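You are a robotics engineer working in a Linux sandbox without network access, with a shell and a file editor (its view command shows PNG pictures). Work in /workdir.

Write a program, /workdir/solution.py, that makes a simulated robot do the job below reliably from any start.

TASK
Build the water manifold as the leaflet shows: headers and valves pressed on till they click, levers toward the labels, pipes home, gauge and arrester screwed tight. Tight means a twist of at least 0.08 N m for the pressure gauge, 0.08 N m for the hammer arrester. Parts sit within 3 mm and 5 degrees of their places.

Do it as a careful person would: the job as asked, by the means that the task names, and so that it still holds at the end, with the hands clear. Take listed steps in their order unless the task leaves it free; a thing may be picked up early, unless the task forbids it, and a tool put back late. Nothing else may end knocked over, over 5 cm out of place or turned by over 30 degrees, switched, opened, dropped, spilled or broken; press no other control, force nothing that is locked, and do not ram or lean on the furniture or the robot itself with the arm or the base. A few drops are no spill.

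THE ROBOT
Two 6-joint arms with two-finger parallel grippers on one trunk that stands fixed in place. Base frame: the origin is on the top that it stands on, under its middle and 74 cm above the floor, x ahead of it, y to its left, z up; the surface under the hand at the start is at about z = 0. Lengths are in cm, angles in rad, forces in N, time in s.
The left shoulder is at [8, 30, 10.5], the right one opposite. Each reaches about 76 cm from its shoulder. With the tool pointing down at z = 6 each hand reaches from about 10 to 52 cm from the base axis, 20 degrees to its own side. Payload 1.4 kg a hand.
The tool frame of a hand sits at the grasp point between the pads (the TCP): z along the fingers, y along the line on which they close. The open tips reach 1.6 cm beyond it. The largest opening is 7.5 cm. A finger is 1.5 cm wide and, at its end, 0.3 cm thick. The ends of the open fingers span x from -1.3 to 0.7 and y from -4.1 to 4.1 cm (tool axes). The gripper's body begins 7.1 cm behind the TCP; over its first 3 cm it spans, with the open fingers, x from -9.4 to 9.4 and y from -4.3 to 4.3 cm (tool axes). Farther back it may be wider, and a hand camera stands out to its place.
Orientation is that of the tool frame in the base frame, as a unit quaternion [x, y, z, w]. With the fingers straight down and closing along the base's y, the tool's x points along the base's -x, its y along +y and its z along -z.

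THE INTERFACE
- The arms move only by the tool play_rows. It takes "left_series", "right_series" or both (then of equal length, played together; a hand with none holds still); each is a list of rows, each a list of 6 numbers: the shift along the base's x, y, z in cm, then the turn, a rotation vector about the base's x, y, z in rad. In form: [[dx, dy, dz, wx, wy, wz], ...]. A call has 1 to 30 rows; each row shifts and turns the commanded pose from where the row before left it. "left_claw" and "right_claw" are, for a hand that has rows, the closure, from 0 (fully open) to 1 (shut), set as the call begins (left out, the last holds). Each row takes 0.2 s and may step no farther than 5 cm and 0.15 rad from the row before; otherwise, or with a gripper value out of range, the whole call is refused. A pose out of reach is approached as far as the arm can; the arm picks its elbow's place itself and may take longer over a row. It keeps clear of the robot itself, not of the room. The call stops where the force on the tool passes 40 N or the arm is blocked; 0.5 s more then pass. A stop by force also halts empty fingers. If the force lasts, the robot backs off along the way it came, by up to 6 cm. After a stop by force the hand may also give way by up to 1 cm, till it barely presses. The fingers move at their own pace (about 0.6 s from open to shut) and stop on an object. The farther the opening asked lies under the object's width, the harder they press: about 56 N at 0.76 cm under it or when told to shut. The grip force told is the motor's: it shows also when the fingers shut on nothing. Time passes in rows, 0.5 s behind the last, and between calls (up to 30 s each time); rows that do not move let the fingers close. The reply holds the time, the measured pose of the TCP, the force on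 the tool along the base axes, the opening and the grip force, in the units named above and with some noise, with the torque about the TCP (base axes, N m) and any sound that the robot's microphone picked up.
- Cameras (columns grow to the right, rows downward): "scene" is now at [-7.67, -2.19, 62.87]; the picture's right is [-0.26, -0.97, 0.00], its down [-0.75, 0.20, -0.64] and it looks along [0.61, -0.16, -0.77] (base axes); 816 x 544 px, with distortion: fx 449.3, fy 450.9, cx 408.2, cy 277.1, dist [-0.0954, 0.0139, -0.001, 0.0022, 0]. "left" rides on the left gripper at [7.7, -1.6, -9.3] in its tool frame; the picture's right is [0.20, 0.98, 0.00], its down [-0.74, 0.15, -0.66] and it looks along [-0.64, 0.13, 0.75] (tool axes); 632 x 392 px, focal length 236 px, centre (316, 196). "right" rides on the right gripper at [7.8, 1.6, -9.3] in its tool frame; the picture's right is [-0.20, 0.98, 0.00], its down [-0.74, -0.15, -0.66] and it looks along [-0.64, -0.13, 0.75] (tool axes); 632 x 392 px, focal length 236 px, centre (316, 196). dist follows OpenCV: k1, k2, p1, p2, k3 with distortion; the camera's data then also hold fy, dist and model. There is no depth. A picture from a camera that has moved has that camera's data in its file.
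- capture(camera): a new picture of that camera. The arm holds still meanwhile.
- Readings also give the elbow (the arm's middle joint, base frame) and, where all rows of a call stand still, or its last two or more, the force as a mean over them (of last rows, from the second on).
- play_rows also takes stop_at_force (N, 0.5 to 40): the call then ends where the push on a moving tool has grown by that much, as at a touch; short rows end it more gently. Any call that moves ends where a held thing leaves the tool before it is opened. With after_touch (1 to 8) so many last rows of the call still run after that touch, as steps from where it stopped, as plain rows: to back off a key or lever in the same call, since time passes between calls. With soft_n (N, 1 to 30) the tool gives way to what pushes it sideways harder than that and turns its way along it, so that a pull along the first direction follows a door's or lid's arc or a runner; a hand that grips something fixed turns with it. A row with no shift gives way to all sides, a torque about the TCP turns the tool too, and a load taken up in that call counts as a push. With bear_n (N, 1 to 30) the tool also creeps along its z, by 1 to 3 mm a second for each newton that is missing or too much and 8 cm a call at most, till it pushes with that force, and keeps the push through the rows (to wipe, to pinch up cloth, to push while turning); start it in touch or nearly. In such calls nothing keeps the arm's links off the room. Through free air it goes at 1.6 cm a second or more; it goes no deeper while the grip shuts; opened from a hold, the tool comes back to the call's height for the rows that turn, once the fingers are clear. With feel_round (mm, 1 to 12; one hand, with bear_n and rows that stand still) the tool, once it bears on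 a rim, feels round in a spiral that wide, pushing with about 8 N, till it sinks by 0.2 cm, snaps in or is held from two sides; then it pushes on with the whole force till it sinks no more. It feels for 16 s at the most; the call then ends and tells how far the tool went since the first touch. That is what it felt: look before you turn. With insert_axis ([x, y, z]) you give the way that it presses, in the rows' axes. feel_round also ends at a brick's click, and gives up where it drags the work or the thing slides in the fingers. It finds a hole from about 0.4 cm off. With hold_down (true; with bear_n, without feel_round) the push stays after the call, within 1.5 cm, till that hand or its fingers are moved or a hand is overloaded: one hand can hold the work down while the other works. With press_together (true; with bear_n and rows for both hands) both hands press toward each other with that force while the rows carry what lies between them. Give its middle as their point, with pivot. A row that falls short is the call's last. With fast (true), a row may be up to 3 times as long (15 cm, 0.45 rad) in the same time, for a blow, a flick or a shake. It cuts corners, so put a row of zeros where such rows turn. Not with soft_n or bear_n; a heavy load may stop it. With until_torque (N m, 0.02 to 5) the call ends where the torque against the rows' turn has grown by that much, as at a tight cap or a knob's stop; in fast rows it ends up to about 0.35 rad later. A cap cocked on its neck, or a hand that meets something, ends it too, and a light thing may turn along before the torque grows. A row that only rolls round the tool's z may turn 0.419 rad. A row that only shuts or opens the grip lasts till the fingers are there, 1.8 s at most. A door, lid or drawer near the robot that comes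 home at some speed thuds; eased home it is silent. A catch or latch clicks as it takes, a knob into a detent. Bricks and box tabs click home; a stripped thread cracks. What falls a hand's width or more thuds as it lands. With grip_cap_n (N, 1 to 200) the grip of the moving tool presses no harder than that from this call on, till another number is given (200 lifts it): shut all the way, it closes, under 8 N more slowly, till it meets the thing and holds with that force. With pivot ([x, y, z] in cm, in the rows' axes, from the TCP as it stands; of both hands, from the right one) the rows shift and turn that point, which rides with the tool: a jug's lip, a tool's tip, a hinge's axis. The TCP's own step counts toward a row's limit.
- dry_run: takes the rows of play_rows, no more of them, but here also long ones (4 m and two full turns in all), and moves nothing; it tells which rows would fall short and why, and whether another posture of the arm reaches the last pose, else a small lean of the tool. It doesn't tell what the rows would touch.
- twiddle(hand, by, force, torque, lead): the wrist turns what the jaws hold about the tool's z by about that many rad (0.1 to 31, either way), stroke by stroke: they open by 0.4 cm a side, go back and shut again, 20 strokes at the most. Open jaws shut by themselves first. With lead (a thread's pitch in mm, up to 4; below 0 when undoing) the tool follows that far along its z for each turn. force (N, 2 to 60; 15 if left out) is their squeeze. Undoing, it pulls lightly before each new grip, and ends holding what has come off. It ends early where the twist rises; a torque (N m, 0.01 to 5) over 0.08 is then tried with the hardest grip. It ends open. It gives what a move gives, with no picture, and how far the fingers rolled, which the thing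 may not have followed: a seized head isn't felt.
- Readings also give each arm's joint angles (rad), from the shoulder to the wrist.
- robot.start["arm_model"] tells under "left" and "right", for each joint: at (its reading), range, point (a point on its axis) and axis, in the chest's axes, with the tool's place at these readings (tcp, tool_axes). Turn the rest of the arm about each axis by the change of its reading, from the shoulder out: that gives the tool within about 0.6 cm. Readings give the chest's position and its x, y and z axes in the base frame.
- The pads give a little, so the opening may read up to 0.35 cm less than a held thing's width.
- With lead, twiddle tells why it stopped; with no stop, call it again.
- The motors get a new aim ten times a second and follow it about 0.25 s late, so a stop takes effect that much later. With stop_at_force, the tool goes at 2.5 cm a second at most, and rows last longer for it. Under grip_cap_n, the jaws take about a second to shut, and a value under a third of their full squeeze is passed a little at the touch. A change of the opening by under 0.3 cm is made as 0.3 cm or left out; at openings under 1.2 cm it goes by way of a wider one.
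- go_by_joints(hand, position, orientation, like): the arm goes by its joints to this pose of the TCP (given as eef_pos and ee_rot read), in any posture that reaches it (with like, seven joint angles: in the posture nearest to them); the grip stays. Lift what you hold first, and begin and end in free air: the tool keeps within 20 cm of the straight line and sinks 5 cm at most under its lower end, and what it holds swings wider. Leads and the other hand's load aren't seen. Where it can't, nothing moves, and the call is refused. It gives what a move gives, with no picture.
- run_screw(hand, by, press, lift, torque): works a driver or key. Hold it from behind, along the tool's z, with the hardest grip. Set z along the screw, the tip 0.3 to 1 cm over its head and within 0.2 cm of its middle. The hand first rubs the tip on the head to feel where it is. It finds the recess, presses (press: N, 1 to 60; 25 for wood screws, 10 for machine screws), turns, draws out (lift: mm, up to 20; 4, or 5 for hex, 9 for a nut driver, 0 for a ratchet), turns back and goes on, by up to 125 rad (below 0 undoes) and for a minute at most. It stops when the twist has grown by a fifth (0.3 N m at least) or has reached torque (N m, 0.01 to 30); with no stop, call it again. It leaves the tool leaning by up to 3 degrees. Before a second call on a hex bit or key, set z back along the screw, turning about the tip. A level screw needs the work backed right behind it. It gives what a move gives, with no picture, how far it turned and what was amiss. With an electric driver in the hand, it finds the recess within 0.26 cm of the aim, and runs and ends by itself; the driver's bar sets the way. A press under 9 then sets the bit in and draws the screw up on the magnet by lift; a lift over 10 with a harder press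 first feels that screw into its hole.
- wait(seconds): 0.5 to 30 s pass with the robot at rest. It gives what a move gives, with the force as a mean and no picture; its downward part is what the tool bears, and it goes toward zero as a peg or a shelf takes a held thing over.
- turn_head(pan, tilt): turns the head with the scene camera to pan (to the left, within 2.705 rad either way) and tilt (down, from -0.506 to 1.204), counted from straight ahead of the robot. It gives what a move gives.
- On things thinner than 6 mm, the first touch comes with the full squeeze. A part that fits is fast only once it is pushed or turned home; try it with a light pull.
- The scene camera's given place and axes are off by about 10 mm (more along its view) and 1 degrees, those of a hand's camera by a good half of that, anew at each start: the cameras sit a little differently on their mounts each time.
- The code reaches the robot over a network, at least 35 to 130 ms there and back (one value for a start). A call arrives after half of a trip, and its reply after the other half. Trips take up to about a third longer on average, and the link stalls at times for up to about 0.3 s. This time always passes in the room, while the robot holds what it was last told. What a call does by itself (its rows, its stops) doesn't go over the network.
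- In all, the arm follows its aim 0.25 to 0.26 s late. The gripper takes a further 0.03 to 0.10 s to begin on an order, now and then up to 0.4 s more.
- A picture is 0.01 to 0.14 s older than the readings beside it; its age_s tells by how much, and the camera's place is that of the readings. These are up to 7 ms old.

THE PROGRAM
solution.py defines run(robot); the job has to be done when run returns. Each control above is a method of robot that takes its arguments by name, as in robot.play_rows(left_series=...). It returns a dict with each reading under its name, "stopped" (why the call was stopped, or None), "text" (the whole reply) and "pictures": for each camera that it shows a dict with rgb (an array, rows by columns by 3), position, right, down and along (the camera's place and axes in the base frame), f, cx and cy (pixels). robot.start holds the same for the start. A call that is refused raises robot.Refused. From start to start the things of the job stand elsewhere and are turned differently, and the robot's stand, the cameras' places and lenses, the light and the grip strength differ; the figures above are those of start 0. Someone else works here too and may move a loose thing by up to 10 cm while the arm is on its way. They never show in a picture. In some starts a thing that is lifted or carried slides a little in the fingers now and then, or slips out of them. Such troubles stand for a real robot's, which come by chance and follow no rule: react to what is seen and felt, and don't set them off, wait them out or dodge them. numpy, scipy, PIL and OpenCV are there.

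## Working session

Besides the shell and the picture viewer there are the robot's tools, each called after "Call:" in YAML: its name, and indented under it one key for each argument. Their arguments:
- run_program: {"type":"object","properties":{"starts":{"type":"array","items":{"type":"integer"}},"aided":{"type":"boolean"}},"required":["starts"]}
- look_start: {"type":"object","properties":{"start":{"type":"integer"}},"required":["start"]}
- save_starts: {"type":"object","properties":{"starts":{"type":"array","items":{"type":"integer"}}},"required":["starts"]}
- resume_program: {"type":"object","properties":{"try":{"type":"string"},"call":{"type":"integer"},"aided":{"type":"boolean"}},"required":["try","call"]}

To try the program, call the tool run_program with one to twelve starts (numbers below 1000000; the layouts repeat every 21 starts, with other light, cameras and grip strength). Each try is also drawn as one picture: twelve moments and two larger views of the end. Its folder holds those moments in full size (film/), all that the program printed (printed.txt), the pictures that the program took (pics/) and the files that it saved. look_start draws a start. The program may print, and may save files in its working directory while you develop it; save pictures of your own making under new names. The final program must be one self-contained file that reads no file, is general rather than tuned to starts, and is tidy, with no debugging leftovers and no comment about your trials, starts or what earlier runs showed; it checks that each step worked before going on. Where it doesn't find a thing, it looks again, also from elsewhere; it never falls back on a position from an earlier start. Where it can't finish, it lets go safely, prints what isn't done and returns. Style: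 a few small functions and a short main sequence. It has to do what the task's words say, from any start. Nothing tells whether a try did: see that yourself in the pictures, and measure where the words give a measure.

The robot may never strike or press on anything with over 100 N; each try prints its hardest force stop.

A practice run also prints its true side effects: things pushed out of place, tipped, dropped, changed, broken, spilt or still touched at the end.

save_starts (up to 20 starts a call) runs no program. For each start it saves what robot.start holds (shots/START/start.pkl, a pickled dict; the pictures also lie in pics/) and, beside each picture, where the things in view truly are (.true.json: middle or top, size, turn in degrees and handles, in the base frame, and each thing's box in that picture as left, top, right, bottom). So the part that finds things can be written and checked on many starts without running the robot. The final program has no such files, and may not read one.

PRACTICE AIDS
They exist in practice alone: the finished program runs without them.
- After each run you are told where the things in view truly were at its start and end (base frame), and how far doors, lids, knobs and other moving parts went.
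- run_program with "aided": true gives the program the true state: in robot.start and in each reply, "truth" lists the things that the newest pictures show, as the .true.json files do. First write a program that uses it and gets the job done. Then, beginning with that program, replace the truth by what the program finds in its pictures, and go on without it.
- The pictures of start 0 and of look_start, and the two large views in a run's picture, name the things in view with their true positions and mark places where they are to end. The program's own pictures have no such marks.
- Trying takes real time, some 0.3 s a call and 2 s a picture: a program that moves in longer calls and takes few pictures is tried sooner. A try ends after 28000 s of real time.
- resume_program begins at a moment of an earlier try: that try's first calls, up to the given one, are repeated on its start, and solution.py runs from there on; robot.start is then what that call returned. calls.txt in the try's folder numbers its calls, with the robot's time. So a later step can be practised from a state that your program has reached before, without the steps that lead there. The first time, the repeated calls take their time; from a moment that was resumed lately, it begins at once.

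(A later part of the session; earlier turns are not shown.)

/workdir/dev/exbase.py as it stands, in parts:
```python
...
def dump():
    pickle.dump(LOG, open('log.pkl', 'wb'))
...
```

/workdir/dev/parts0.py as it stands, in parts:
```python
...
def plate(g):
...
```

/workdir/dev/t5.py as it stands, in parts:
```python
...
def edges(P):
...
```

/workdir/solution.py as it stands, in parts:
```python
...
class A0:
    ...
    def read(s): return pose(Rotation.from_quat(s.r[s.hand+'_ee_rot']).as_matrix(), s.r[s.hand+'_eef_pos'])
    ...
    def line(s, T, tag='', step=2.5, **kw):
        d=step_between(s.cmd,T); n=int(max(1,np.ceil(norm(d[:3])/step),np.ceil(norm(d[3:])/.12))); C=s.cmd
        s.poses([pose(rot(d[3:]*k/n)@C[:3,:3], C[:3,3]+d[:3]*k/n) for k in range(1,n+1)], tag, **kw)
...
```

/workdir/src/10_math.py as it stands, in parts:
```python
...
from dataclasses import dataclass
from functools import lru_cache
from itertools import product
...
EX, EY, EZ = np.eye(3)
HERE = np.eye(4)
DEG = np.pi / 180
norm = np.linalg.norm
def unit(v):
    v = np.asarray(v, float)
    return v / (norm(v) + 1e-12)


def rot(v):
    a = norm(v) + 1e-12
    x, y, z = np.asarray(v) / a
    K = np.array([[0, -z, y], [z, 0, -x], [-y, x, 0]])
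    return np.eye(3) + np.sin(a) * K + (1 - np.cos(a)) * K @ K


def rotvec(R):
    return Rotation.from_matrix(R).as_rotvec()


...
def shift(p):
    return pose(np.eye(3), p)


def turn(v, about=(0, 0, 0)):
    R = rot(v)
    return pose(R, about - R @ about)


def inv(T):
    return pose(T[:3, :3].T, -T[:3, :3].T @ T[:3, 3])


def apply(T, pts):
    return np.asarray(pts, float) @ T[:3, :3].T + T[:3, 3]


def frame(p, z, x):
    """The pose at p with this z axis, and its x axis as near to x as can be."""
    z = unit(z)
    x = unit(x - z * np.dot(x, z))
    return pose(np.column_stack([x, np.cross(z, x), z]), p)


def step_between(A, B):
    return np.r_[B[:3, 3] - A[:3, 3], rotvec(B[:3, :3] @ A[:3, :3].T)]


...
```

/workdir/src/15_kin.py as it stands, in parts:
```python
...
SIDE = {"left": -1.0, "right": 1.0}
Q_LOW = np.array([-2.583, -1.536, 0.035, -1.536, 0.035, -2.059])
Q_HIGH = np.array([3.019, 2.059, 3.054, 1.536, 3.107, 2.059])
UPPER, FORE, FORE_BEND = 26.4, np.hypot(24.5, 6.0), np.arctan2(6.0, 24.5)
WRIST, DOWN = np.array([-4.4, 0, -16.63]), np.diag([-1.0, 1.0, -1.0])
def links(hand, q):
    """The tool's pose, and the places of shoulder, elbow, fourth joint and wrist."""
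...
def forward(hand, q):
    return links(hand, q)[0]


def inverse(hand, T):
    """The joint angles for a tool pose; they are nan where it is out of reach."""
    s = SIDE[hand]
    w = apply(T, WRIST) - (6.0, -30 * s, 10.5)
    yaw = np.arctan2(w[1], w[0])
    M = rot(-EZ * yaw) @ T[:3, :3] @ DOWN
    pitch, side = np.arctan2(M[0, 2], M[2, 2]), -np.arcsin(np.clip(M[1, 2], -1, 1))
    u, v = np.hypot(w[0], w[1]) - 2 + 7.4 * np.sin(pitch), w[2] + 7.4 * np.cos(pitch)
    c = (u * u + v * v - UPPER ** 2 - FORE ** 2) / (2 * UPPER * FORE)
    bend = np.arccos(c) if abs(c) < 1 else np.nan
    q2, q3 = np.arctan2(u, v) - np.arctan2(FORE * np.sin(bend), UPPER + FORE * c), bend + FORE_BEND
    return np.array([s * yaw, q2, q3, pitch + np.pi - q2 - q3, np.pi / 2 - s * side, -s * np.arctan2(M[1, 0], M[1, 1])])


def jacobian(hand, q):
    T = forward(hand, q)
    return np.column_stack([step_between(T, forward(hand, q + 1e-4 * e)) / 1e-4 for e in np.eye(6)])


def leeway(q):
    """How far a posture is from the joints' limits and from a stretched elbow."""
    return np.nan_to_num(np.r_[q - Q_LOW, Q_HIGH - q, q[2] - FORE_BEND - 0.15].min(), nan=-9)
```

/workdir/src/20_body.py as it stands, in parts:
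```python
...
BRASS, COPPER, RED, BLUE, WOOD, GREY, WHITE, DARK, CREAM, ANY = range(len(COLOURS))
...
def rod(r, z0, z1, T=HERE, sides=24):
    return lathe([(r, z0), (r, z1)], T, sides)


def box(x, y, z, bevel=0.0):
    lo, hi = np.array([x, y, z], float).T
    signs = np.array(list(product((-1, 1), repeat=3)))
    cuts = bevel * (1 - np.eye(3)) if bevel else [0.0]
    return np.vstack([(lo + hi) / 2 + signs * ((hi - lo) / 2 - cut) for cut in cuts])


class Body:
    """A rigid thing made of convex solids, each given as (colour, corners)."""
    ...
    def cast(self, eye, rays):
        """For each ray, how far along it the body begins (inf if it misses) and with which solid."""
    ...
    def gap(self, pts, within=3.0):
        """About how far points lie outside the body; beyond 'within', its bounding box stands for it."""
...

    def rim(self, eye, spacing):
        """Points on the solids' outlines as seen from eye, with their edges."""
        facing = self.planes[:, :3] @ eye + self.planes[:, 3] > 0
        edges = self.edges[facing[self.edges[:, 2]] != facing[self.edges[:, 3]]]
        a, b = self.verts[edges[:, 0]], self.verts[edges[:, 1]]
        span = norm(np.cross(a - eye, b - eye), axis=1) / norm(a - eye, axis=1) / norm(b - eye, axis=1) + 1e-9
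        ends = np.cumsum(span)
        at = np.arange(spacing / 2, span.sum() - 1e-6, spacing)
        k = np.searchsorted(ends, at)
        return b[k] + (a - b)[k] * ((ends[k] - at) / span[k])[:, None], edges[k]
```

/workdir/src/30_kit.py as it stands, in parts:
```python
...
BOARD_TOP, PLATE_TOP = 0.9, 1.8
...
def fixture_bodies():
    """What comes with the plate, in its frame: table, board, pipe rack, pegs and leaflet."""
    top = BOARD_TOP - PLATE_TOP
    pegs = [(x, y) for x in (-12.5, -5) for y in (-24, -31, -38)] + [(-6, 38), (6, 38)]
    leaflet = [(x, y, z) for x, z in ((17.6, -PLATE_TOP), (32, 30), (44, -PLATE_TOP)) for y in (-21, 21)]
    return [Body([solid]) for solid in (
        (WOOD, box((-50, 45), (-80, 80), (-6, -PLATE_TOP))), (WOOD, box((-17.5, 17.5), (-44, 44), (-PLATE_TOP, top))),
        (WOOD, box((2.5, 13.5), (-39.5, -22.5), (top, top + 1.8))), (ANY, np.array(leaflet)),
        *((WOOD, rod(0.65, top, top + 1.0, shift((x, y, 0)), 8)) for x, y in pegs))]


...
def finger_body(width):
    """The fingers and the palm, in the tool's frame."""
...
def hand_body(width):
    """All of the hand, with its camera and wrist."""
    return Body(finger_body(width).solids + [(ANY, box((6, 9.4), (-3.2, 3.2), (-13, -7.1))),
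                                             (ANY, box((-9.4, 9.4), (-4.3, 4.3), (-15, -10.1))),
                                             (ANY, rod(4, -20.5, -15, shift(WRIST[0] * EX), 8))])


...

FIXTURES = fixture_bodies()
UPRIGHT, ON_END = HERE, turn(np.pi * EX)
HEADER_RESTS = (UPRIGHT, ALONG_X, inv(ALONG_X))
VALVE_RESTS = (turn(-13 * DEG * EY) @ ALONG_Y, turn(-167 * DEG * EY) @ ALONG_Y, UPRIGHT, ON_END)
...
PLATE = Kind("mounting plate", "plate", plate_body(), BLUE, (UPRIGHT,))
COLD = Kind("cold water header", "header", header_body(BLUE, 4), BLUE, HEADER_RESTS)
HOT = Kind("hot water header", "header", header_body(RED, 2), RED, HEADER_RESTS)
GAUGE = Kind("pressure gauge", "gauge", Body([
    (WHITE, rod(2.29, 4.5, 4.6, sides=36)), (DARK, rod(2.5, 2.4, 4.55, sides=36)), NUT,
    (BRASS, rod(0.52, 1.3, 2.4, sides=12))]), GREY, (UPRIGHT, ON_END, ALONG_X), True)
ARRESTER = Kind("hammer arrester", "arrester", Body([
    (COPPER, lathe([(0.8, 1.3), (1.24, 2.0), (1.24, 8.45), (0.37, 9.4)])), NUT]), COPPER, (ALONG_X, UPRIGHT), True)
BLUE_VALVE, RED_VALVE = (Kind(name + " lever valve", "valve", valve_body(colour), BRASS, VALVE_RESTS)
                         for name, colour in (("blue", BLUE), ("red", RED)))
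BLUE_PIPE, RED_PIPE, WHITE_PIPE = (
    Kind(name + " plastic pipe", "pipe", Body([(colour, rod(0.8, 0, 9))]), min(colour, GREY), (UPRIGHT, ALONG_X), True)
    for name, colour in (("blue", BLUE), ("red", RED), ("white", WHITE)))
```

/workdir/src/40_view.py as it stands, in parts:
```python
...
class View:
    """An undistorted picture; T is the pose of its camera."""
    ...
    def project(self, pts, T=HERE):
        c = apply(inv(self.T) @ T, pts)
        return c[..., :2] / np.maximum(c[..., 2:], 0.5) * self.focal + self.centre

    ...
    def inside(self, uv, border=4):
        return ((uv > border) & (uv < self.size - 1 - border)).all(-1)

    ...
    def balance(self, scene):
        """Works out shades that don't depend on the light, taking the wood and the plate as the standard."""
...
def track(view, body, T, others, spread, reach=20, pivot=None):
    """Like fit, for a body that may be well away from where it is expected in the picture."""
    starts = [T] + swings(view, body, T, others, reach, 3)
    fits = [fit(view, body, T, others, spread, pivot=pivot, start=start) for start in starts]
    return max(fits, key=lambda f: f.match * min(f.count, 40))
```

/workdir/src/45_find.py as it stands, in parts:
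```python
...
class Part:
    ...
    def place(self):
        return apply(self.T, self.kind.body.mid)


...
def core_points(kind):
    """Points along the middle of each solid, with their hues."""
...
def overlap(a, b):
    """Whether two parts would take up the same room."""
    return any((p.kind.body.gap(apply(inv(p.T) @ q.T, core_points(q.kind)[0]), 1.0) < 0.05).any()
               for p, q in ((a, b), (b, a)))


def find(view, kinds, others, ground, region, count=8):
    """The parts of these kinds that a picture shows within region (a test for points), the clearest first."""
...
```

View /workdir/v/a.png

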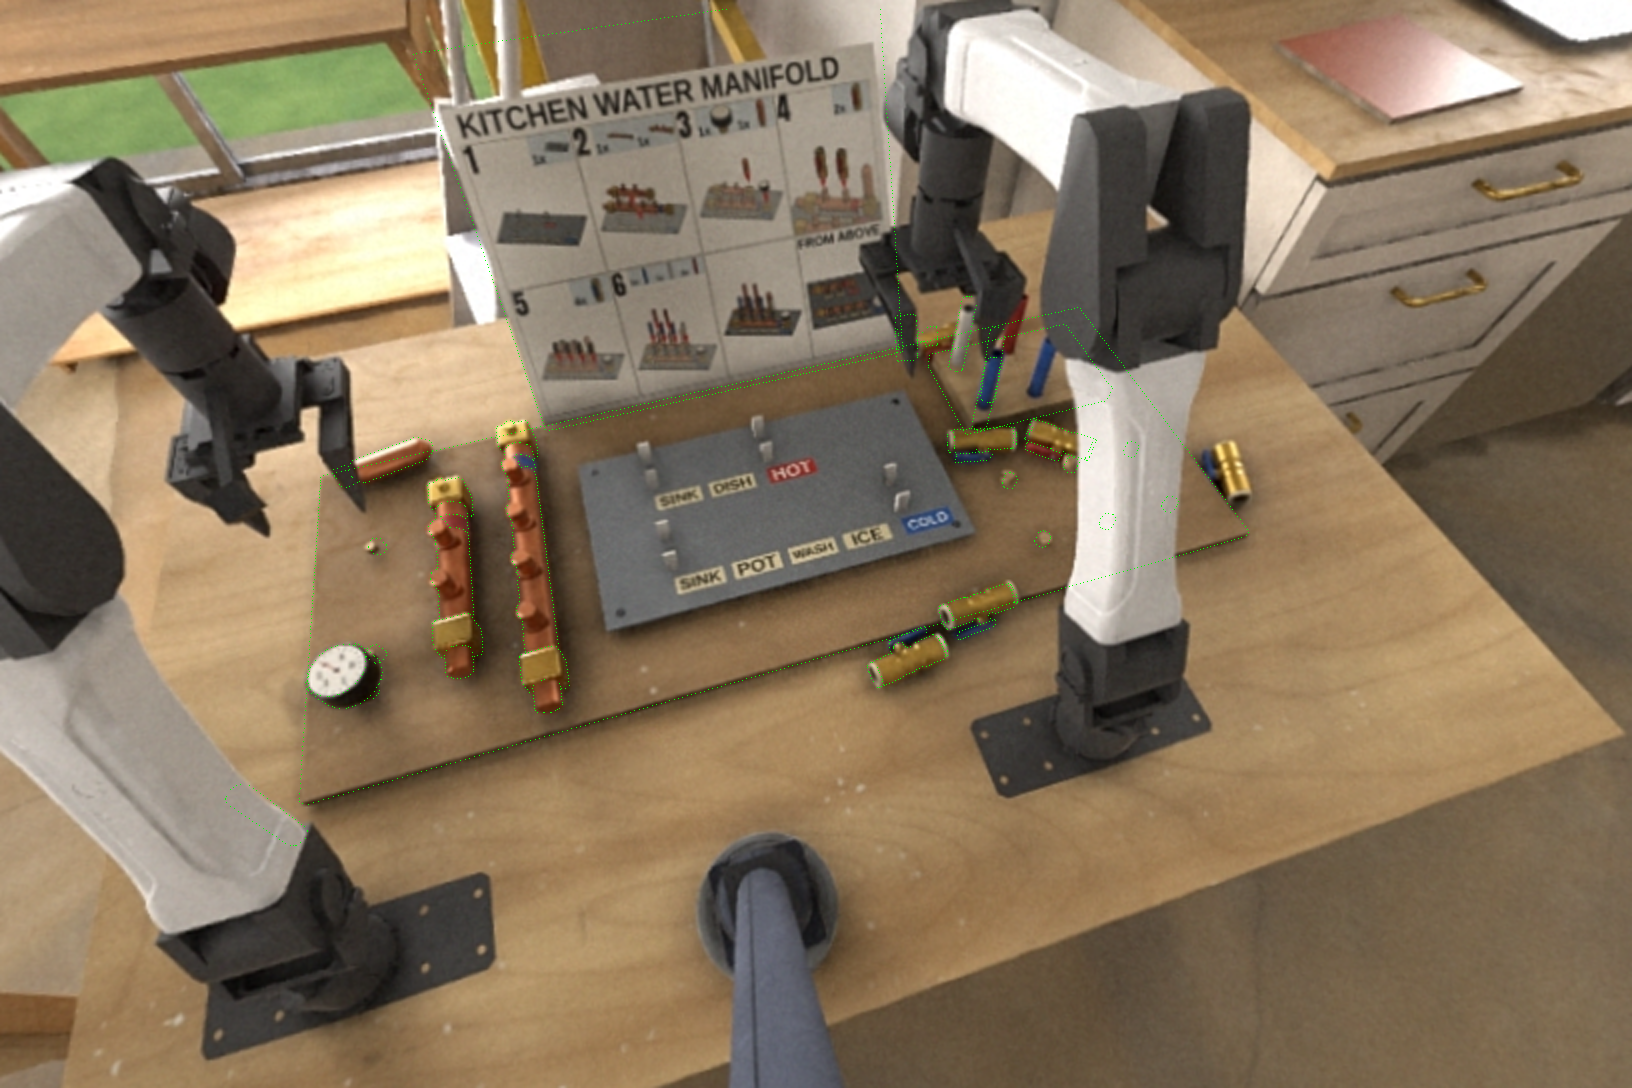

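```bash
cd /workdir; python3 - <<'EOF'
s=open('src/15_kin.py').read()
a=s.index('def inverse'); 
s=s[:a]+'''def inverse(hand, T):
    """The joint angles for a tool pose, or for an array of them; nan where it is out of reach."""
    s, R = SIDE[hand], T[..., :3, :3] @ DOWN
    x, y, z = np.moveaxis(T[..., :3, :3] @ WRIST + T[..., :3, 3] - (6.0, -30 * s, 10.5), -1, 0)
    yaw = np.arctan2(y, x)
    cos, sin = np.cos(yaw)[..., None], np.sin(yaw)[..., None]
    ahead, aside = cos * R[..., 0, :] + sin * R[..., 1, :], cos * R[..., 1, :] - sin * R[..., 0, :]
    pitch, lean = np.arctan2(ahead[..., 2], R[..., 2, 2]), np.arcsin(np.clip(aside[..., 2], -1, 1))
    u, v = np.hypot(x, y) - 2 + 7.4 * np.sin(pitch), z + 7.4 * np.cos(pitch)
    c = (u * u + v * v - UPPER ** 2 - FORE ** 2) / (2 * UPPER * FORE)
    bend = np.arccos(np.where(abs(c) < 1, c, np.nan))
    q2, q3 = np.arctan2(u, v) - np.arctan2(FORE * np.sin(bend), UPPER + FORE * c), bend + FORE_BEND
    roll = np.arctan2(aside[..., 0], aside[..., 1])
    return np.stack([s * yaw, q2, q3, pitch + np.pi - q2 - q3, np.pi / 2 + s * lean, -s * roll], -1)


def leeway(q):
    """How far postures are from the joints' limits and from a stretched elbow."""
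    return np.nan_to_num(np.minimum(np.minimum(q - Q_LOW, Q_HIGH - q).min(-1), q[..., 2] - FORE_BEND - 0.25), nan=-9)


'''
open('src/15_kin.py','w').write(s)

s=open('src/10_math.py').read()
s=s.replace('from functools import lru_cache','from functools import cached_property, lru_cache')
open('src/10_math.py','w').write(s)

s=open('src/20_body.py').read()
s=s.replace('''    def rim(self, eye, spacing):''','''    @cached_property
    def wire(self):
        """Points along the edges, about half a centimetre apart."""
        a, b = self.verts[self.edges[:, 0]], self.verts[self.edges[:, 1]]
        pts = np.vstack([self.verts] + [np.linspace(p, q, int(norm(q - p) / 0.6) + 2) for p, q in zip(a, b)])
        return pts[np.unique((pts / 0.4).round(), axis=0, return_index=True)[1]]

    def rim(self, eye, spacing):''')
s=s.rstrip('\n')+'''


def clearance(things, scene, enough=3.0):
    """About the smallest gap between two scenes, each a list of (body, pose); 'enough' if it is wider."""
    least = enough
    for (a, A), (b, B) in product(things, scene):
        for p, q, T in ((a, b, inv(B) @ A), (b, a, inv(A) @ B)):
            pts = apply(T, p.verts)
            if max((pts.min(0) - q.hi).max(), (q.lo - pts.max(0)).max()) > least:
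                break
            least = min(least, q.gap(apply(T, p.wire), max(least, 0.01)).min())
    return least


'''
open('src/20_body.py','w').write(s)

s=open('src/30_kit.py').read()
s=s.replace("((17.6, -PLATE_TOP), (32, 30), (44, -PLATE_TOP))","((17.6, -PLATE_TOP), (30, 26), (42, -PLATE_TOP))").replace("(ANY, np.array(leaflet))","(WHITE, np.array(leaflet))")
s=s.replace("(WOOD, box((-50, 45), (-80, 80), (-6, -PLATE_TOP)))","(WOOD, box((-46, 30), (-58, 58), (-6, -PLATE_TOP)))")
s=s.replace("FIXTURES = fixture_bodies()\n","""FIXTURES = fixture_bodies()
LINKS = [Body([(DARK, rod(4.2, -3.5, length + 3.5, sides=8))]) for length in (7, UPPER, FORE, 7.4)]
""")
open('src/30_kit.py','w').write(s)
EOF
cat > src/50_arm.py <<'EOF'
# ---------------------------------------------------------------- the arms

OPEN = 7.5
BAND = np.array([0.007, 0.019, 0.020, 0.023, 0.017, 0.013])  # how far friction lets each joint trail its aim
PARKED = {"left": np.array([-0.55, 0.0, 1.75, 1.35, np.pi / 2, 0]), "right": np.array([-1.65, 0.35, 1.4, 1.35, np.pi / 2, 0])}


class Setback(Exception):
    """A step didn't work out."""


class Arm:
    """One arm. Postures q are joint angles as they are read; poses are true ones, as far as they are known."""

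    def __init__(self, robot, hand):
        self.robot, self.hand = robot, hand
        self.base, self.bias, self.sag = HERE, np.zeros(6), np.zeros(6)
        self.held = None  # a Part, with its pose in the tool's frame
        self.note(robot.start)
        self.told_mount = self.mount = inv(self.told) @ View(robot.start["pictures"][hand]).T
        self.relax()

    def note(self, reply):
        self.reply, self.width = reply, reply[self.hand + "_width"]
        self.told = pose(Rotation.from_quat(reply[self.hand + "_ee_rot"]).as_matrix(), reply[self.hand + "_eef_pos"])

    @property
    def q(self):
        return inverse(self.hand, self.told)

    @property
    def pose(self):
        return self.pose_at(self.q)

    def pose_at(self, q):
        return self.base @ forward(self.hand, q + self.bias)

    def posture_for(self, T):
        return inverse(self.hand, inv(self.base) @ T) - self.bias

    def shape(self, q, first_link=0):
        """The arm in a posture as a scene: the hand, what it holds, and the links from first_link on."""
        T, joints = links(self.hand, q + self.bias)
        T, joints = self.base @ T, apply(self.base, [joints[0] - 7 * EZ, *joints])
        load = [(self.held.kind.body, T @ self.held.T)] if self.held else []
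        bones = [(body, frame(a, b - a, np.cross(b - a, (1, 2, 0.1)))) for body, a, b in zip(LINKS, joints, joints[1:])]
        return [(hand_body(round(self.width, 1)), T), *load, *bones[first_link:]]

    def capture(self):
        """A picture from the hand's camera, placed in the tool's frame."""
        view = View(self.robot.capture(camera=self.hand)["pictures"][self.hand])
        self.told, view.T = view.T @ inv(self.told_mount), self.mount
        return view

    def relax(self):
        """Aims the arm at where it is, so that it presses on nothing."""
        self.aim = forward(self.hand, np.clip(self.q + self.sag, Q_LOW + 0.01, Q_HIGH - 0.01))
        self.note(self.robot.go_by_joints(hand=self.hand, position=self.aim[:3, 3].tolist(),
                                          orientation=Rotation.from_matrix(self.aim[:3, :3]).as_quat().tolist()))

    def rows(self, rows, **options):
        self.note(self.robot.play_rows(**{self.hand + "_series": np.asarray(rows, float).tolist()}, **options))
        return self.reply["stopped"]

    def play(self, postures):
        """Aims at these postures one after the other."""
        rows = []
        for q in postures:
            T = forward(self.hand, np.clip(q + self.sag, Q_LOW + 0.01, Q_HIGH - 0.01))
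            step, self.aim = step_between(self.aim, T), T
            count = 1 + int(max(norm(step[:3]) / 4.8, norm(step[3:]) / 0.145))
            rows += [step / count] * count
        for k in range(0, len(rows), 30):
            stopped = self.rows(rows[k:k + 30])
            if stopped:
                self.relax()
                raise Setback(stopped)

    def follow(self, route, pace=1.0):
        """Goes smoothly through the postures of a route, leading each joint by its friction."""
        route = np.array([self.q, *route])
        if np.isnan(route).any():
            raise Setback("out of reach")
        lengths = np.r_[0, np.cumsum(abs(np.diff(route, axis=0) * (1.2, 1.2, 1, 0.8, 0.8, 0.7)).max(1) + 1e-6)]
        count = 3 + int(lengths[-1] / (0.075 * pace))
        at = lengths[-1] * (1 - np.cos(np.pi * np.arange(count + 1) / count)) / 2
        path = np.column_stack([np.interp(at, lengths, joint) for joint in route.T])
        way = np.diff(path, axis=0) / np.diff(at)[:, None] * min(lengths[-1], 0.2)
        self.play(path[1:] + 0.9 * BAND * np.tanh(way / 0.006))

    def slide(self, T, pace=0.6):
        """Goes to a pose along a straight line."""
        here = self.pose
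        step = step_between(here, T)
        self.follow([self.posture_for(pose(rot(k * step[3:]) @ here[:3, :3], here[:3, 3] + k * step[:3]))
                     for k in (0.25, 0.5, 0.75, 1)], pace)

    def settle(self, T, free=True, shake=1.5, swings=7):
        """Gets to a near pose exactly: a dying tremble frees the joints from their friction."""
        start, goal = self.q, self.posture_for(T)
        if np.isnan(goal).any():
            raise Setback("out of reach")
        tremble = np.outer(np.linspace(shake, 0.8, swings) * (-1) ** np.arange(swings), 1.07 * BAND * (1, 1, -1, 1, 1, 1))
        share = np.minimum(np.arange(1, 2 * swings + 1) / (1 if free else 1.4 * swings), 1)
        self.play([*(start + np.outer(share, goal - start) + np.repeat(tremble, 2, 0)), goal])
        if free:
            self.sag = np.clip(self.sag + 0.6 * (goal - self.q), -0.03, 0.03)

    def set_width(self, width, **options):
        self.rows([np.zeros(6)], **{self.hand + "_claw": float(np.clip(1 - width / OPEN, 0, 1))}, **options)


def calibrate(arm, sightings):
    """Fits the joints' offsets, the arm's stand and its camera's mount to pictures of the plate."""
    def errors(x):
        base, mount = shift(x[6:9]) @ turn(x[9:12], (30, -10, 0)), arm.finger_mount @ shift(x[12:15]) @ turn(x[15:])
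        off = [s.weight @ step_between(s.plate, base @ forward(arm.hand, s.q + x[:6]) @ mount @ s.seen) for s in sightings]
        return np.concatenate([x / spread, *off]), base, mount

    spread = np.r_[[0.04] * 6, 1, 1, 0.3, 0.004, 0.004, 0.015, [0.08] * 3, [0.006] * 3]
    x = least_squares(lambda x: errors(x)[0], np.zeros(18), x_scale=spread, loss="soft_l1", f_scale=2).x
    arm.bias, (_, arm.base, arm.mount) = x[:6], errors(x)


EOF
cat > src/60_bench.py <<'EOF'
# ---------------------------------------------------------------- the bench

KINDS = (COLD, HOT, GAUGE, ARRESTER, BLUE_VALVE, RED_VALVE, BLUE_PIPE, RED_PIPE, WHITE_PIPE)
TABLE = Body([(WOOD, box((0, 58), (-65, 45), (-3, 0)))])


class Bench:
    """The robot, and what is known of the things before it."""

    def __init__(self, robot):
        self.robot, self.arms = robot, [Arm(robot, hand) for hand in SIDE]
        self.plate, self.built = None, PLATE.body
        self.mounted, self.loose = [], []

    def fixed(self):
        return [(body, self.plate) for body in (self.built, *FIXTURES)]

    def things(self, without=None):
        return self.fixed() + [(part.kind.body, part.T) for part in self.loose if part is not without]

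    def obstacles(self, arm, without=None):
        """All that an arm may run into."""
        other = self.arms[arm is self.arms[0]]
        return self.things(without) + other.shape(other.q) + arm.shape(arm.q)[-4:-3]

    def ground(self, pts):
        """The height of the table, board or plate under points."""
        x, y, _ = abs(apply(inv(self.plate), pts)).T
        return np.select([(x < 10) & (y < 18), (x < 17.5) & (y < 44)], [PLATE_TOP, BOARD_TOP], 0.0)

    def on_table(self, pts):
        x, y, _ = apply(inv(self.plate), pts).T
        return (x > -36) & (x < 28) & (abs(y) < 58)


def head_picture(bench):
    return View(bench.robot.capture(camera="scene")["pictures"]["scene"])


def find_plate(bench):
    """Finds the mounting plate, turning the head if need be. It lies level, which the picture is put right by."""
    for pan in (None, 0.0, -0.6, 0.6):
        if pan is not None:
            bench.robot.turn_head(pan=pan, tilt=0.9)
        view = head_picture(bench).balance([(TABLE, HERE)])
        arms = [piece for arm in bench.arms for piece in arm.shape(arm.q)]
        for part in find(view, [PLATE], arms, lambda p: 0 * p[:, 0] + PLATE_TOP - 0.4, lambda p: TABLE.gap(p) < 4, 3)[:1]:
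            seen = fit(view, PLATE.body, part.T, arms, (2, 2, 2, 0.03, 0.03, 0.1))
            if seen.match > 0.6:
                eye = view.T[:3, 3]
                T = turn(np.cross(seen.T[:3, 2], EZ), eye) @ seen.T
                bench.plate = frame(np.r_[T[:2, 3], PLATE_TOP], EZ, T[:3, 0])
                return
    raise Setback("the mounting plate can't be found")


def head_view(bench):
    """A picture from the head, placed by the plate in it, and the arms that are in the way."""
    arms = [piece for arm in bench.arms for piece in arm.shape(arm.q)]
    view = head_picture(bench).balance(bench.fixed() + arms)
    seen = track(view, bench.built, bench.plate, arms, (1.5, 1.5, 1.5, 0.03, 0.03, 0.03))
    if seen.match > 0.45:
        view.T = bench.plate @ inv(seen.T) @ view.T
    return view, arms


def hand_view(bench, arm):
    """A picture from a hand, placed by the arm's pose, and the fingers and load that are in the way."""
    view = arm.capture()
    view.T = arm.pose @ arm.mount
    hand = [(finger_body(round(arm.width, 2)), arm.pose)] + arm.shape(arm.q, 4)[1:]
    return view.balance(bench.things() + hand), hand


def update(bench, view, hidden, region):
    """Brings the list of loose parts up to date with a picture, within a region."""
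    blockers = bench.fixed() + hidden
    found = find(view, KINDS, blockers, bench.ground, lambda pts: bench.on_table(pts) & region(pts))
    bench.loose = found + [part for part in bench.loose if not any(overlap(part, new) for new in found)
                           and not (region(part.place[None])[0] and in_sight(view, part, blockers) > 0.7)]
    return found


def in_sight(view, part, blockers):
    """The share of a part that a picture should show."""
    pts = apply(part.T, core_points(part.kind)[0])
    uv = view.project(pts)
    return np.mean(view.inside(uv) & (view.cast(blockers, uv)[0] > apply(inv(view.T), pts)[:, 2] - 0.5))


# ---------------------------------------------------------------- getting about

def room(arm, q, obstacles, enough):
    return clearance(arm.shape(q, 3), obstacles, enough)


def raised(arm, q, height):
    """A posture like q with the hand higher up; it draws back and leans out where it has to."""
    T = arm.pose_at(q)
    inward = unit(np.r_[6, -30 * SIDE[arm.hand], T[2, 3]] - T[:3, 3])
    postures = arm.posture_for(np.array([shift(height * EZ + back * inward) @ T for back in range(0, 30, 2)]))
    postures = postures[postures[:, 2] > FORE_BEND + 0.4]
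    return np.clip(postures[0], Q_LOW + 0.05, Q_HIGH - 0.05) if len(postures) else q


def shortfall(arm, route, obstacles, limit):
    """By how much a route comes closer to things than it should; near its ends it may come closer."""
    steps = [np.linspace(a, b, 2 + int(abs(b - a).max() / 0.06))[1:] for a, b in zip(route, route[1:])]
    postures, worst = np.vstack(steps), 0.0
    ends = [(q, room(arm, q, obstacles, 2.5)) for q in (route[0], route[-1])]
    for q in postures[np.argsort(abs(np.arange(len(postures)) - len(postures) / 2))]:
        need = min(2.5, *(gap - 0.4 + 7 * abs(q - end).max() for end, gap in ends))
        worst = max(worst, need - room(arm, q, obstacles, need))
        if worst >= limit:
            break
    return worst


def travel(bench, arm, goal):
    """Takes an arm to a posture along the lowest route that is clear."""
    start, obstacles, best, least = arm.q, bench.obstacles(arm), None, 1.5
    for a, b in ((0, 0), (4, 4), (0, 7), (7, 0), (8, 8), (13, 5), (5, 13), (13, 13), (19, 19), (26, 26)):
        route = [start, raised(arm, start, a) if a else start, raised(arm, goal, b) if b else goal, goal]
        short = shortfall(arm, route, obstacles, least)
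        if short < least:
            best, least = route, short
        if least < 0.01:
            break
    if best is None:
        raise Setback("no clear way for the %s arm" % arm.hand)
    arm.follow(best[1:])
    if abs(arm.q - goal).max() > 0.06:
        arm.relax()
        arm.follow([goal])


def park(bench, arm):
    if abs(arm.q - PARKED[arm.hand]).max() > 0.1:
        travel(bench, arm, PARKED[arm.hand])


def viewpoints(arm, target, distance):
    """Postures in which a hand points at a target, with how far from upright its camera then looks at it."""
    leans = [np.zeros(3)] + [tilt * DEG * rot(k * 45 * DEG * EZ)[0] for tilt in (20, 40, 55) for k in range(8)]
    poses = np.array([pose(rot(lean) @ rot(k * 30 * DEG * EZ) @ DOWN, target) @ shift((1, 0, -distance))
                      for lean in leans for k in range(12)])
    postures, eyes = arm.posture_for(poses), (poses @ arm.mount)[:, :3, 3] - target
    ok = leeway(postures) > 0.1
    return postures[ok], np.arccos(eyes[ok, 2] / norm(eyes[ok], axis=1))


def learn_mount(bench, arm):
    """Finds how the hand's camera really sits, from the open fingers in its picture."""
    view, fingers = arm.capture(), Body(finger_body(round(arm.width, 2)).solids[:6])
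    view.balance([(body, inv(arm.pose) @ T) for body, T in bench.fixed()] + [(fingers, HERE)])
    palm = [(Body(finger_body(round(arm.width, 2)).solids[6:]), HERE)]
    fits = [fit(view, fingers, HERE, palm, (1, 1, 1, 0.005, 0.005, 0.005), (16, 10, 6, 4, 3, 2, 2), start=shift(p))
            for p in ((0, 0, 0), (0.6, 0, -0.6), (-0.6, 0, 0.6), (0, 0, -1))]
    best = max(fits, key=lambda f: f.match)
    arm.finger_mount = arm.mount = inv(best.T) @ arm.mount
    return best.match


def learn_arm(bench, arm, count=7):
    """Looks at the plate from several postures to learn where the hand really is."""
    targets = apply(bench.plate, [(-3, y - 5 * SIDE[arm.hand], 0) for y in (-5, 5)])
    postures = np.vstack([q[slant < 60 * DEG] for q, slant in (viewpoints(arm, p, 16) for p in targets)])
    postures = postures[(leeway(postures) > 0.2) & (abs(postures[:, 5]) < 1.6)]
    obstacles, sightings, tried = bench.obstacles(arm), [], []
    while len(sightings) < count:
        if len(tried) > 2 * count or not len(postures):
            raise Setback("the %s hand's camera can't make out the plate" % arm.hand)
        novelty = np.min([norm((postures - q) * (2, 2, 2, 1, 1, 0.5), axis=1) for q in tried], 0) if tried else 0
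        k = np.argmax(novelty - 0.15 * norm(postures - arm.q, axis=1))
        goal, postures = postures[k], np.delete(postures, k, 0)
        if room(arm, goal, obstacles, 4.5) < 4.5:
            continue
        tried.append(goal)
        travel(bench, arm, goal)
        view, hand = hand_view(bench, arm)
        others = hand + bench.things()[len(bench.fixed()):]
        rough = track(view, bench.built, bench.plate, others, (3, 3, 3, 0.1, 0.1, 0.1), 50 if len(sightings) < 3 else 20)
        seen = fit(view, bench.built, rough.T, others, (3, 3, 3, 0.1, 0.1, 0.1), pivot=bench.plate[:3, 3])
        if seen.match > 0.55 and seen.count > 100:
            doubt = np.linalg.inv(seen.info + 1e-3 * np.eye(6)) + np.diag([0.12] * 3 + [0.006] * 3) ** 2
            sightings.append(SimpleNamespace(q=arm.q, plate=bench.plate, seen=inv(view.T) @ seen.T,
                                             weight=np.linalg.inv(np.linalg.cholesky(doubt))))
            calibrate(arm, sightings)


EOF
cat > dev/hooks.py <<'EOF'
# ---- dev hooks
import pickle as _pk, time as _tm, os as _os, traceback as _tb
np.set_printoptions(precision=2, suppress=True, linewidth=200)
_log = open('log.txt', 'w'); _S = SimpleNamespace(t=0, n=0, pic=0, truth=None, bench=None, views=[], calls=0)
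def LOG(*a):
    print('%6.1f c%d p%d' % (_S.t, _S.calls, _S.pic), *[('%.2f' % x if isinstance(x, (float, np.floating)) else x) for x in a], file=_log, flush=True)
def err(A, B):
    e = step_between(A, B); return '[%s|%s]' % (' '.join('%.2f' % x for x in e[:3]), ' '.join('%.1f' % x for x in e[3:] / DEG))
class Spy:
    def __init__(s, r): s.r = r; s.start = r.start; s.Refused = r.Refused
    def __getattr__(s, name):
        f = getattr(s.r, name)
        def g(**kw):
            out = f(**kw); _S.t = out.get('time', _S.t); _S.calls += 1
            if name == 'capture': _S.pic += 1; _S.truth = out.get('truth')
            extra = [l for l in out['text'].split('\n') if l and not l.startswith(('left_', 'right_', 'chest', 'head', 'time', 'left joints', 'right joints', 'truth'))]
            if extra and name != 'capture': LOG('   say', name, ' / '.join(extra)[:300])
            return out
        return g
def wrap(name, after, owner=None):
    f = getattr(owner, name) if owner else globals()[name]
    def g(*a, **k):
        t0 = _tm.process_time(); out = f(*a, **k); after(out, _tm.process_time() - t0, *a, **k); return out
    if owner: setattr(owner, name, g)
    else: globals()[name] = g
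def keep(tag, view, **kw):
    d = dict(tag=tag, rgb=np.uint8(view.rgb), focal=view.focal, centre=view.centre, T=view.T, truth=_S.truth, t=_S.t, **kw); b = _S.bench
    if b: d.update(plate=b.plate, mounted=[(p.kind.name, p.T) for p in b.mounted], loose=[(p.kind.name, p.T) for p in b.loose], arms=[dict(q=a.q, pose=a.pose, width=a.width, base=a.base, bias=a.bias, mount=a.mount, held=a.held and (a.held.kind.name, a.held.T)) for a in b.arms])
    _pk.dump(d, open('view%03d.pkl' % _S.pic, 'wb'))
wrap('__init__', lambda o, dt, s, r: setattr(_S, 'bench', s), Bench)
wrap('hand_view', lambda o, dt, b, arm: keep(arm.hand, o[0]))
wrap('head_view', lambda o, dt, b: keep('scene', o[0]))
wrap('track', lambda o, dt, v, body, T, *a, **k: LOG('   track', len(body.solids), 'm', o.match, 'n', o.count, err(T, o.T), 'cpu', dt))
wrap('learn_mount', lambda o, dt, b, arm: LOG('mount', arm.hand, o, err(arm.told_mount, arm.mount)))
wrap('calibrate', lambda o, dt, arm, s: LOG('calib', arm.hand, len(s), arm.bias / DEG, err(HERE, arm.base), err(arm.finger_mount, arm.mount), 'cpu', dt))
wrap('travel', lambda o, dt, b, arm, q: LOG(' travel', arm.hand, arm.pose[:3, 3], 'miss', err(arm.pose_at(q), arm.pose), 'cpu', dt))
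wrap('settle', lambda o, dt, arm, T, *a, **k: LOG(' settle', arm.hand, 'miss', err(T, arm.pose), 'F', arm.reply[arm.hand + '_force']), Arm)
wrap('update', lambda o, dt, *a, **k: LOG('update', 'cpu', dt, '; '.join('%s %s %.2f' % (p.kind.name[:9], p.place.round(1), p.match) for p in o)))
_run = run
def run(robot):
    try: _run(Spy(robot))
    except Exception: LOG(_tb.format_exc()); print(_tb.format_exc()[-600:])
    LOG('cpu total', _tm.process_time())
EOF
cat > dev/build.sh <<'EOF'
#!/bin/bash
# usage: build.sh [extra dev files...]; with no arguments builds the clean solution
cd /workdir; cat src/*.py "$@" > solution.py; python3 -m py_compile solution.py && wc -l solution.py
EOF
chmod +x dev/build.sh
cat > dev/ex5.py <<'EOF'
def run(robot):
    bench = Bench(robot); find_plate(bench); LOG('plate', bench.plate[:3, 3], rotvec(bench.plate[:3, :3]) / DEG)
    everywhere = lambda p: np.ones(len(p), bool)
    update(bench, *head_view(bench), everywhere)
    for arm in bench.arms: learn_mount(bench, arm)
    for arm in bench.arms: park(bench, arm)
    update(bench, *head_view(bench), everywhere)
    for arm in bench.arms:
        learn_arm(bench, arm)
        for y in ((15, 27) if arm.hand == 'left' else (-25, -40, -55)):
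            for x in (20, 35, 48):
                q, slant = viewpoints(arm, np.array([x, y, 2.]), 12); obstacles = bench.obstacles(arm)
                for k in np.argsort(slant + .2 * norm(q - arm.q, axis=1)):
                    if room(arm, q[k], obstacles, 2.5) >= 2.5:
                        travel(bench, arm, q[k]); hand_view(bench, arm); break
        arm.settle(arm.pose); arm.settle(shift((.3, .3, 0)) @ arm.pose); arm.settle(shift((0, 0, 1)) @ arm.pose, False, 1.2)
        park(bench, arm)
EOF
dev/build.sh dev/ex5.py dev/hooks.py
cat > dev/fake.py <<'EOF'
"""offline smoke test: ideal robot, start pictures only"""
import pickle,sys,os
os.makedirs('/tmp/fk',exist_ok=True); os.chdir('/tmp/fk'); exec(open('/workdir/solution.py').read())
class Fake:
    class Refused(Exception): pass
    def __init__(s,n):
        s.start=pickle.load(open(f'/workdir/shots/{n}/start.pkl','rb')); s.r=dict(s.start,stopped=None,text='')
        s.T={h:pose(Rotation.from_quat(s.r[h+'_ee_rot']).as_matrix(),s.r[h+'_eef_pos']) for h in SIDE}; s.M={h:inv(s.T[h])@View(s.start['pictures'][h]).T for h in SIDE}
    def out(s):
        for h in SIDE: s.r[h+'_eef_pos']=s.T[h][:3,3]; s.r[h+'_ee_rot']=Rotation.from_matrix(s.T[h][:3,:3]).as_quat()
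        return dict(s.r)
    def go_by_joints(s,hand,position,orientation): s.T[hand]=pose(Rotation.from_quat(orientation).as_matrix(),position); return s.out()
    def play_rows(s,**k):
        for h in SIDE:
            for r in k.get(h+'_series',[]): s.T[h]=pose(rot(r[3:])@s.T[h][:3,:3],s.T[h][:3,3]+r[:3]); s.r['time']+=.2
        s.r['time']+=.5; return s.out()
    def turn_head(s,**k): return s.out()
    def capture(s,camera):
        p=dict(s.start['pictures'][camera])
        if camera!='scene': C=s.T[camera]@s.M[camera]; p.update(position=C[:3,3],right=C[:3,0],down=C[:3,1],along=C[:3,2])
        return dict(pictures={camera:p},text='')
run(Fake(int(sys.argv[1])))
EOF
OPENBLAS_NUM_THREADS=1 python3 dev/fake.py 0; cut -c1-170 /tmp/fk/log.txt | head -24
```

```text
981 solution.py
Traceback (most recent call last):
  File "<string>", line 979, in run
  File "<string>", line 930, in run
  File "<string>", line 903, in learn_arm
Setback: the left hand's camera can't make out the plate

   0.0 c3 p1 plate [ 36.42 -10.5    1.8 ] [-0.    0.   -1.43]
   0.0 c4 p2    track 17 m 0.93 n 368 [-0.03 -0.51 -0.30|-0.4 0.0 0.0] cpu 0.15
   0.0 c4 p2 update cpu 2.54 blue plas [ 40.3 -48.    5.2] 0.94; blue plas [ 40.5 -35.8   5.2] 0.88; red plast [ 47.5 -48.3   5.2] 0.86; red plast [ 47.5 -42.2   5.2] 0.8
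   0.0 c5 p3 mount left 0.79 [0.94 0.01 -0.05|-0.2 0.0 0.1]
   0.0 c6 p4 mount right 0.81 [-0.05 0.10 -0.18|-0.1 -0.0 0.1]
   2.7 c7 p4  travel left [26.04 42.73 14.17] miss [-0.23 0.30 -0.08|1.1 -0.5 -0.1] cpu 0.04
   7.2 c8 p4  travel right [  3.27 -62.85  12.55] miss [-0.14 -0.12 -0.09|0.7 -0.2 -1.0] cpu 0.06
   7.2 c9 p5    track 17 m 0.93 n 368 [-0.03 -0.51 -0.30|-0.4 0.0 0.0] cpu 0.16
   7.2 c9 p5 update cpu 2.57 blue plas [ 40.3 -48.    5.2] 0.94; blue plas [ 40.5 -35.8   5.2] 0.88; red plast [ 47.5 -48.3   5.2] 0.86; blue plas [ 40.2 -41.8   5.3] 0.8
  11.9 c10 p5  travel left [32.91  4.81 16.63] miss [0.11 -0.70 -0.04|-0.9 0.5 0.1] cpu 0.07
  11.9 c11 p6    track 17 m 0.06 n 375 [-0.56 -1.52 6.29|-4.6 6.0 -2.9] cpu 0.28
  18.0 c12 p6  travel left [21.04 -0.4  12.11] miss [-0.10 0.03 0.31|-0.6 -0.8 -0.8] cpu 0.09
  18.0 c13 p7    track 17 m 0.07 n 408 [1.92 0.80 0.07|-0.2 -2.2 8.1] cpu 0.28
  28.8 c15 p7  travel left [25.57  6.31 13.79] miss [-0.01 0.01 -0.10|-0.5 -0.6 0.0] cpu 0.35
  28.8 c16 p8    track 17 m 0.05 n 286 [1.20 1.76 2.44|0.8 -2.9 -1.6] cpu 0.21
  34.9 c17 p8  travel left [23.1  -9.44 14.04] miss [-0.03 -0.02 -0.01|1.7 -0.7 -0.8] cpu 0.09
  34.9 c18 p9    track 17 m 0.09 n 247 [-0.90 3.21 -3.52|3.0 1.1 -3.1] cpu 0.23
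  42.5 c20 p9  travel left [33.16  9.23 14.9 ] miss [-0.01 0.04 0.29|-1.1 -0.5 0.7] cpu 0.10
  42.5 c21 p10    track 17 m 0.11 n 304 [5.12 3.59 2.93|-0.1 -5.7 -2.1] cpu 0.21
  48.2 c22 p10  travel left [22.77  0.1  13.56] miss [0.04 0.02 0.06|1.7 -0.5 -0.7] cpu 0.08
  48.2 c23 p11    track 17 m 0.07 n 307 [0.48 -1.83 1.53|-1.6 2.7 1.0] cpu 0.27
  51.9 c24 p11  travel left [28.95  2.87 17.26] miss [-0.00 -0.06 0.51|-1.6 -0.2 0.7] cpu 0.05
  51.9 c25 p12    track 17 m 0.05 n 256 [-0.01 -3.60 1.72|0.3 1.9 -0.0] cpu 0.21
  54.0 c26 p12  travel left [25.26 -3.17 13.78] miss [-0.00 0.09 0.17|-0.3 -1.5 -0.3] cpu 0.05
```

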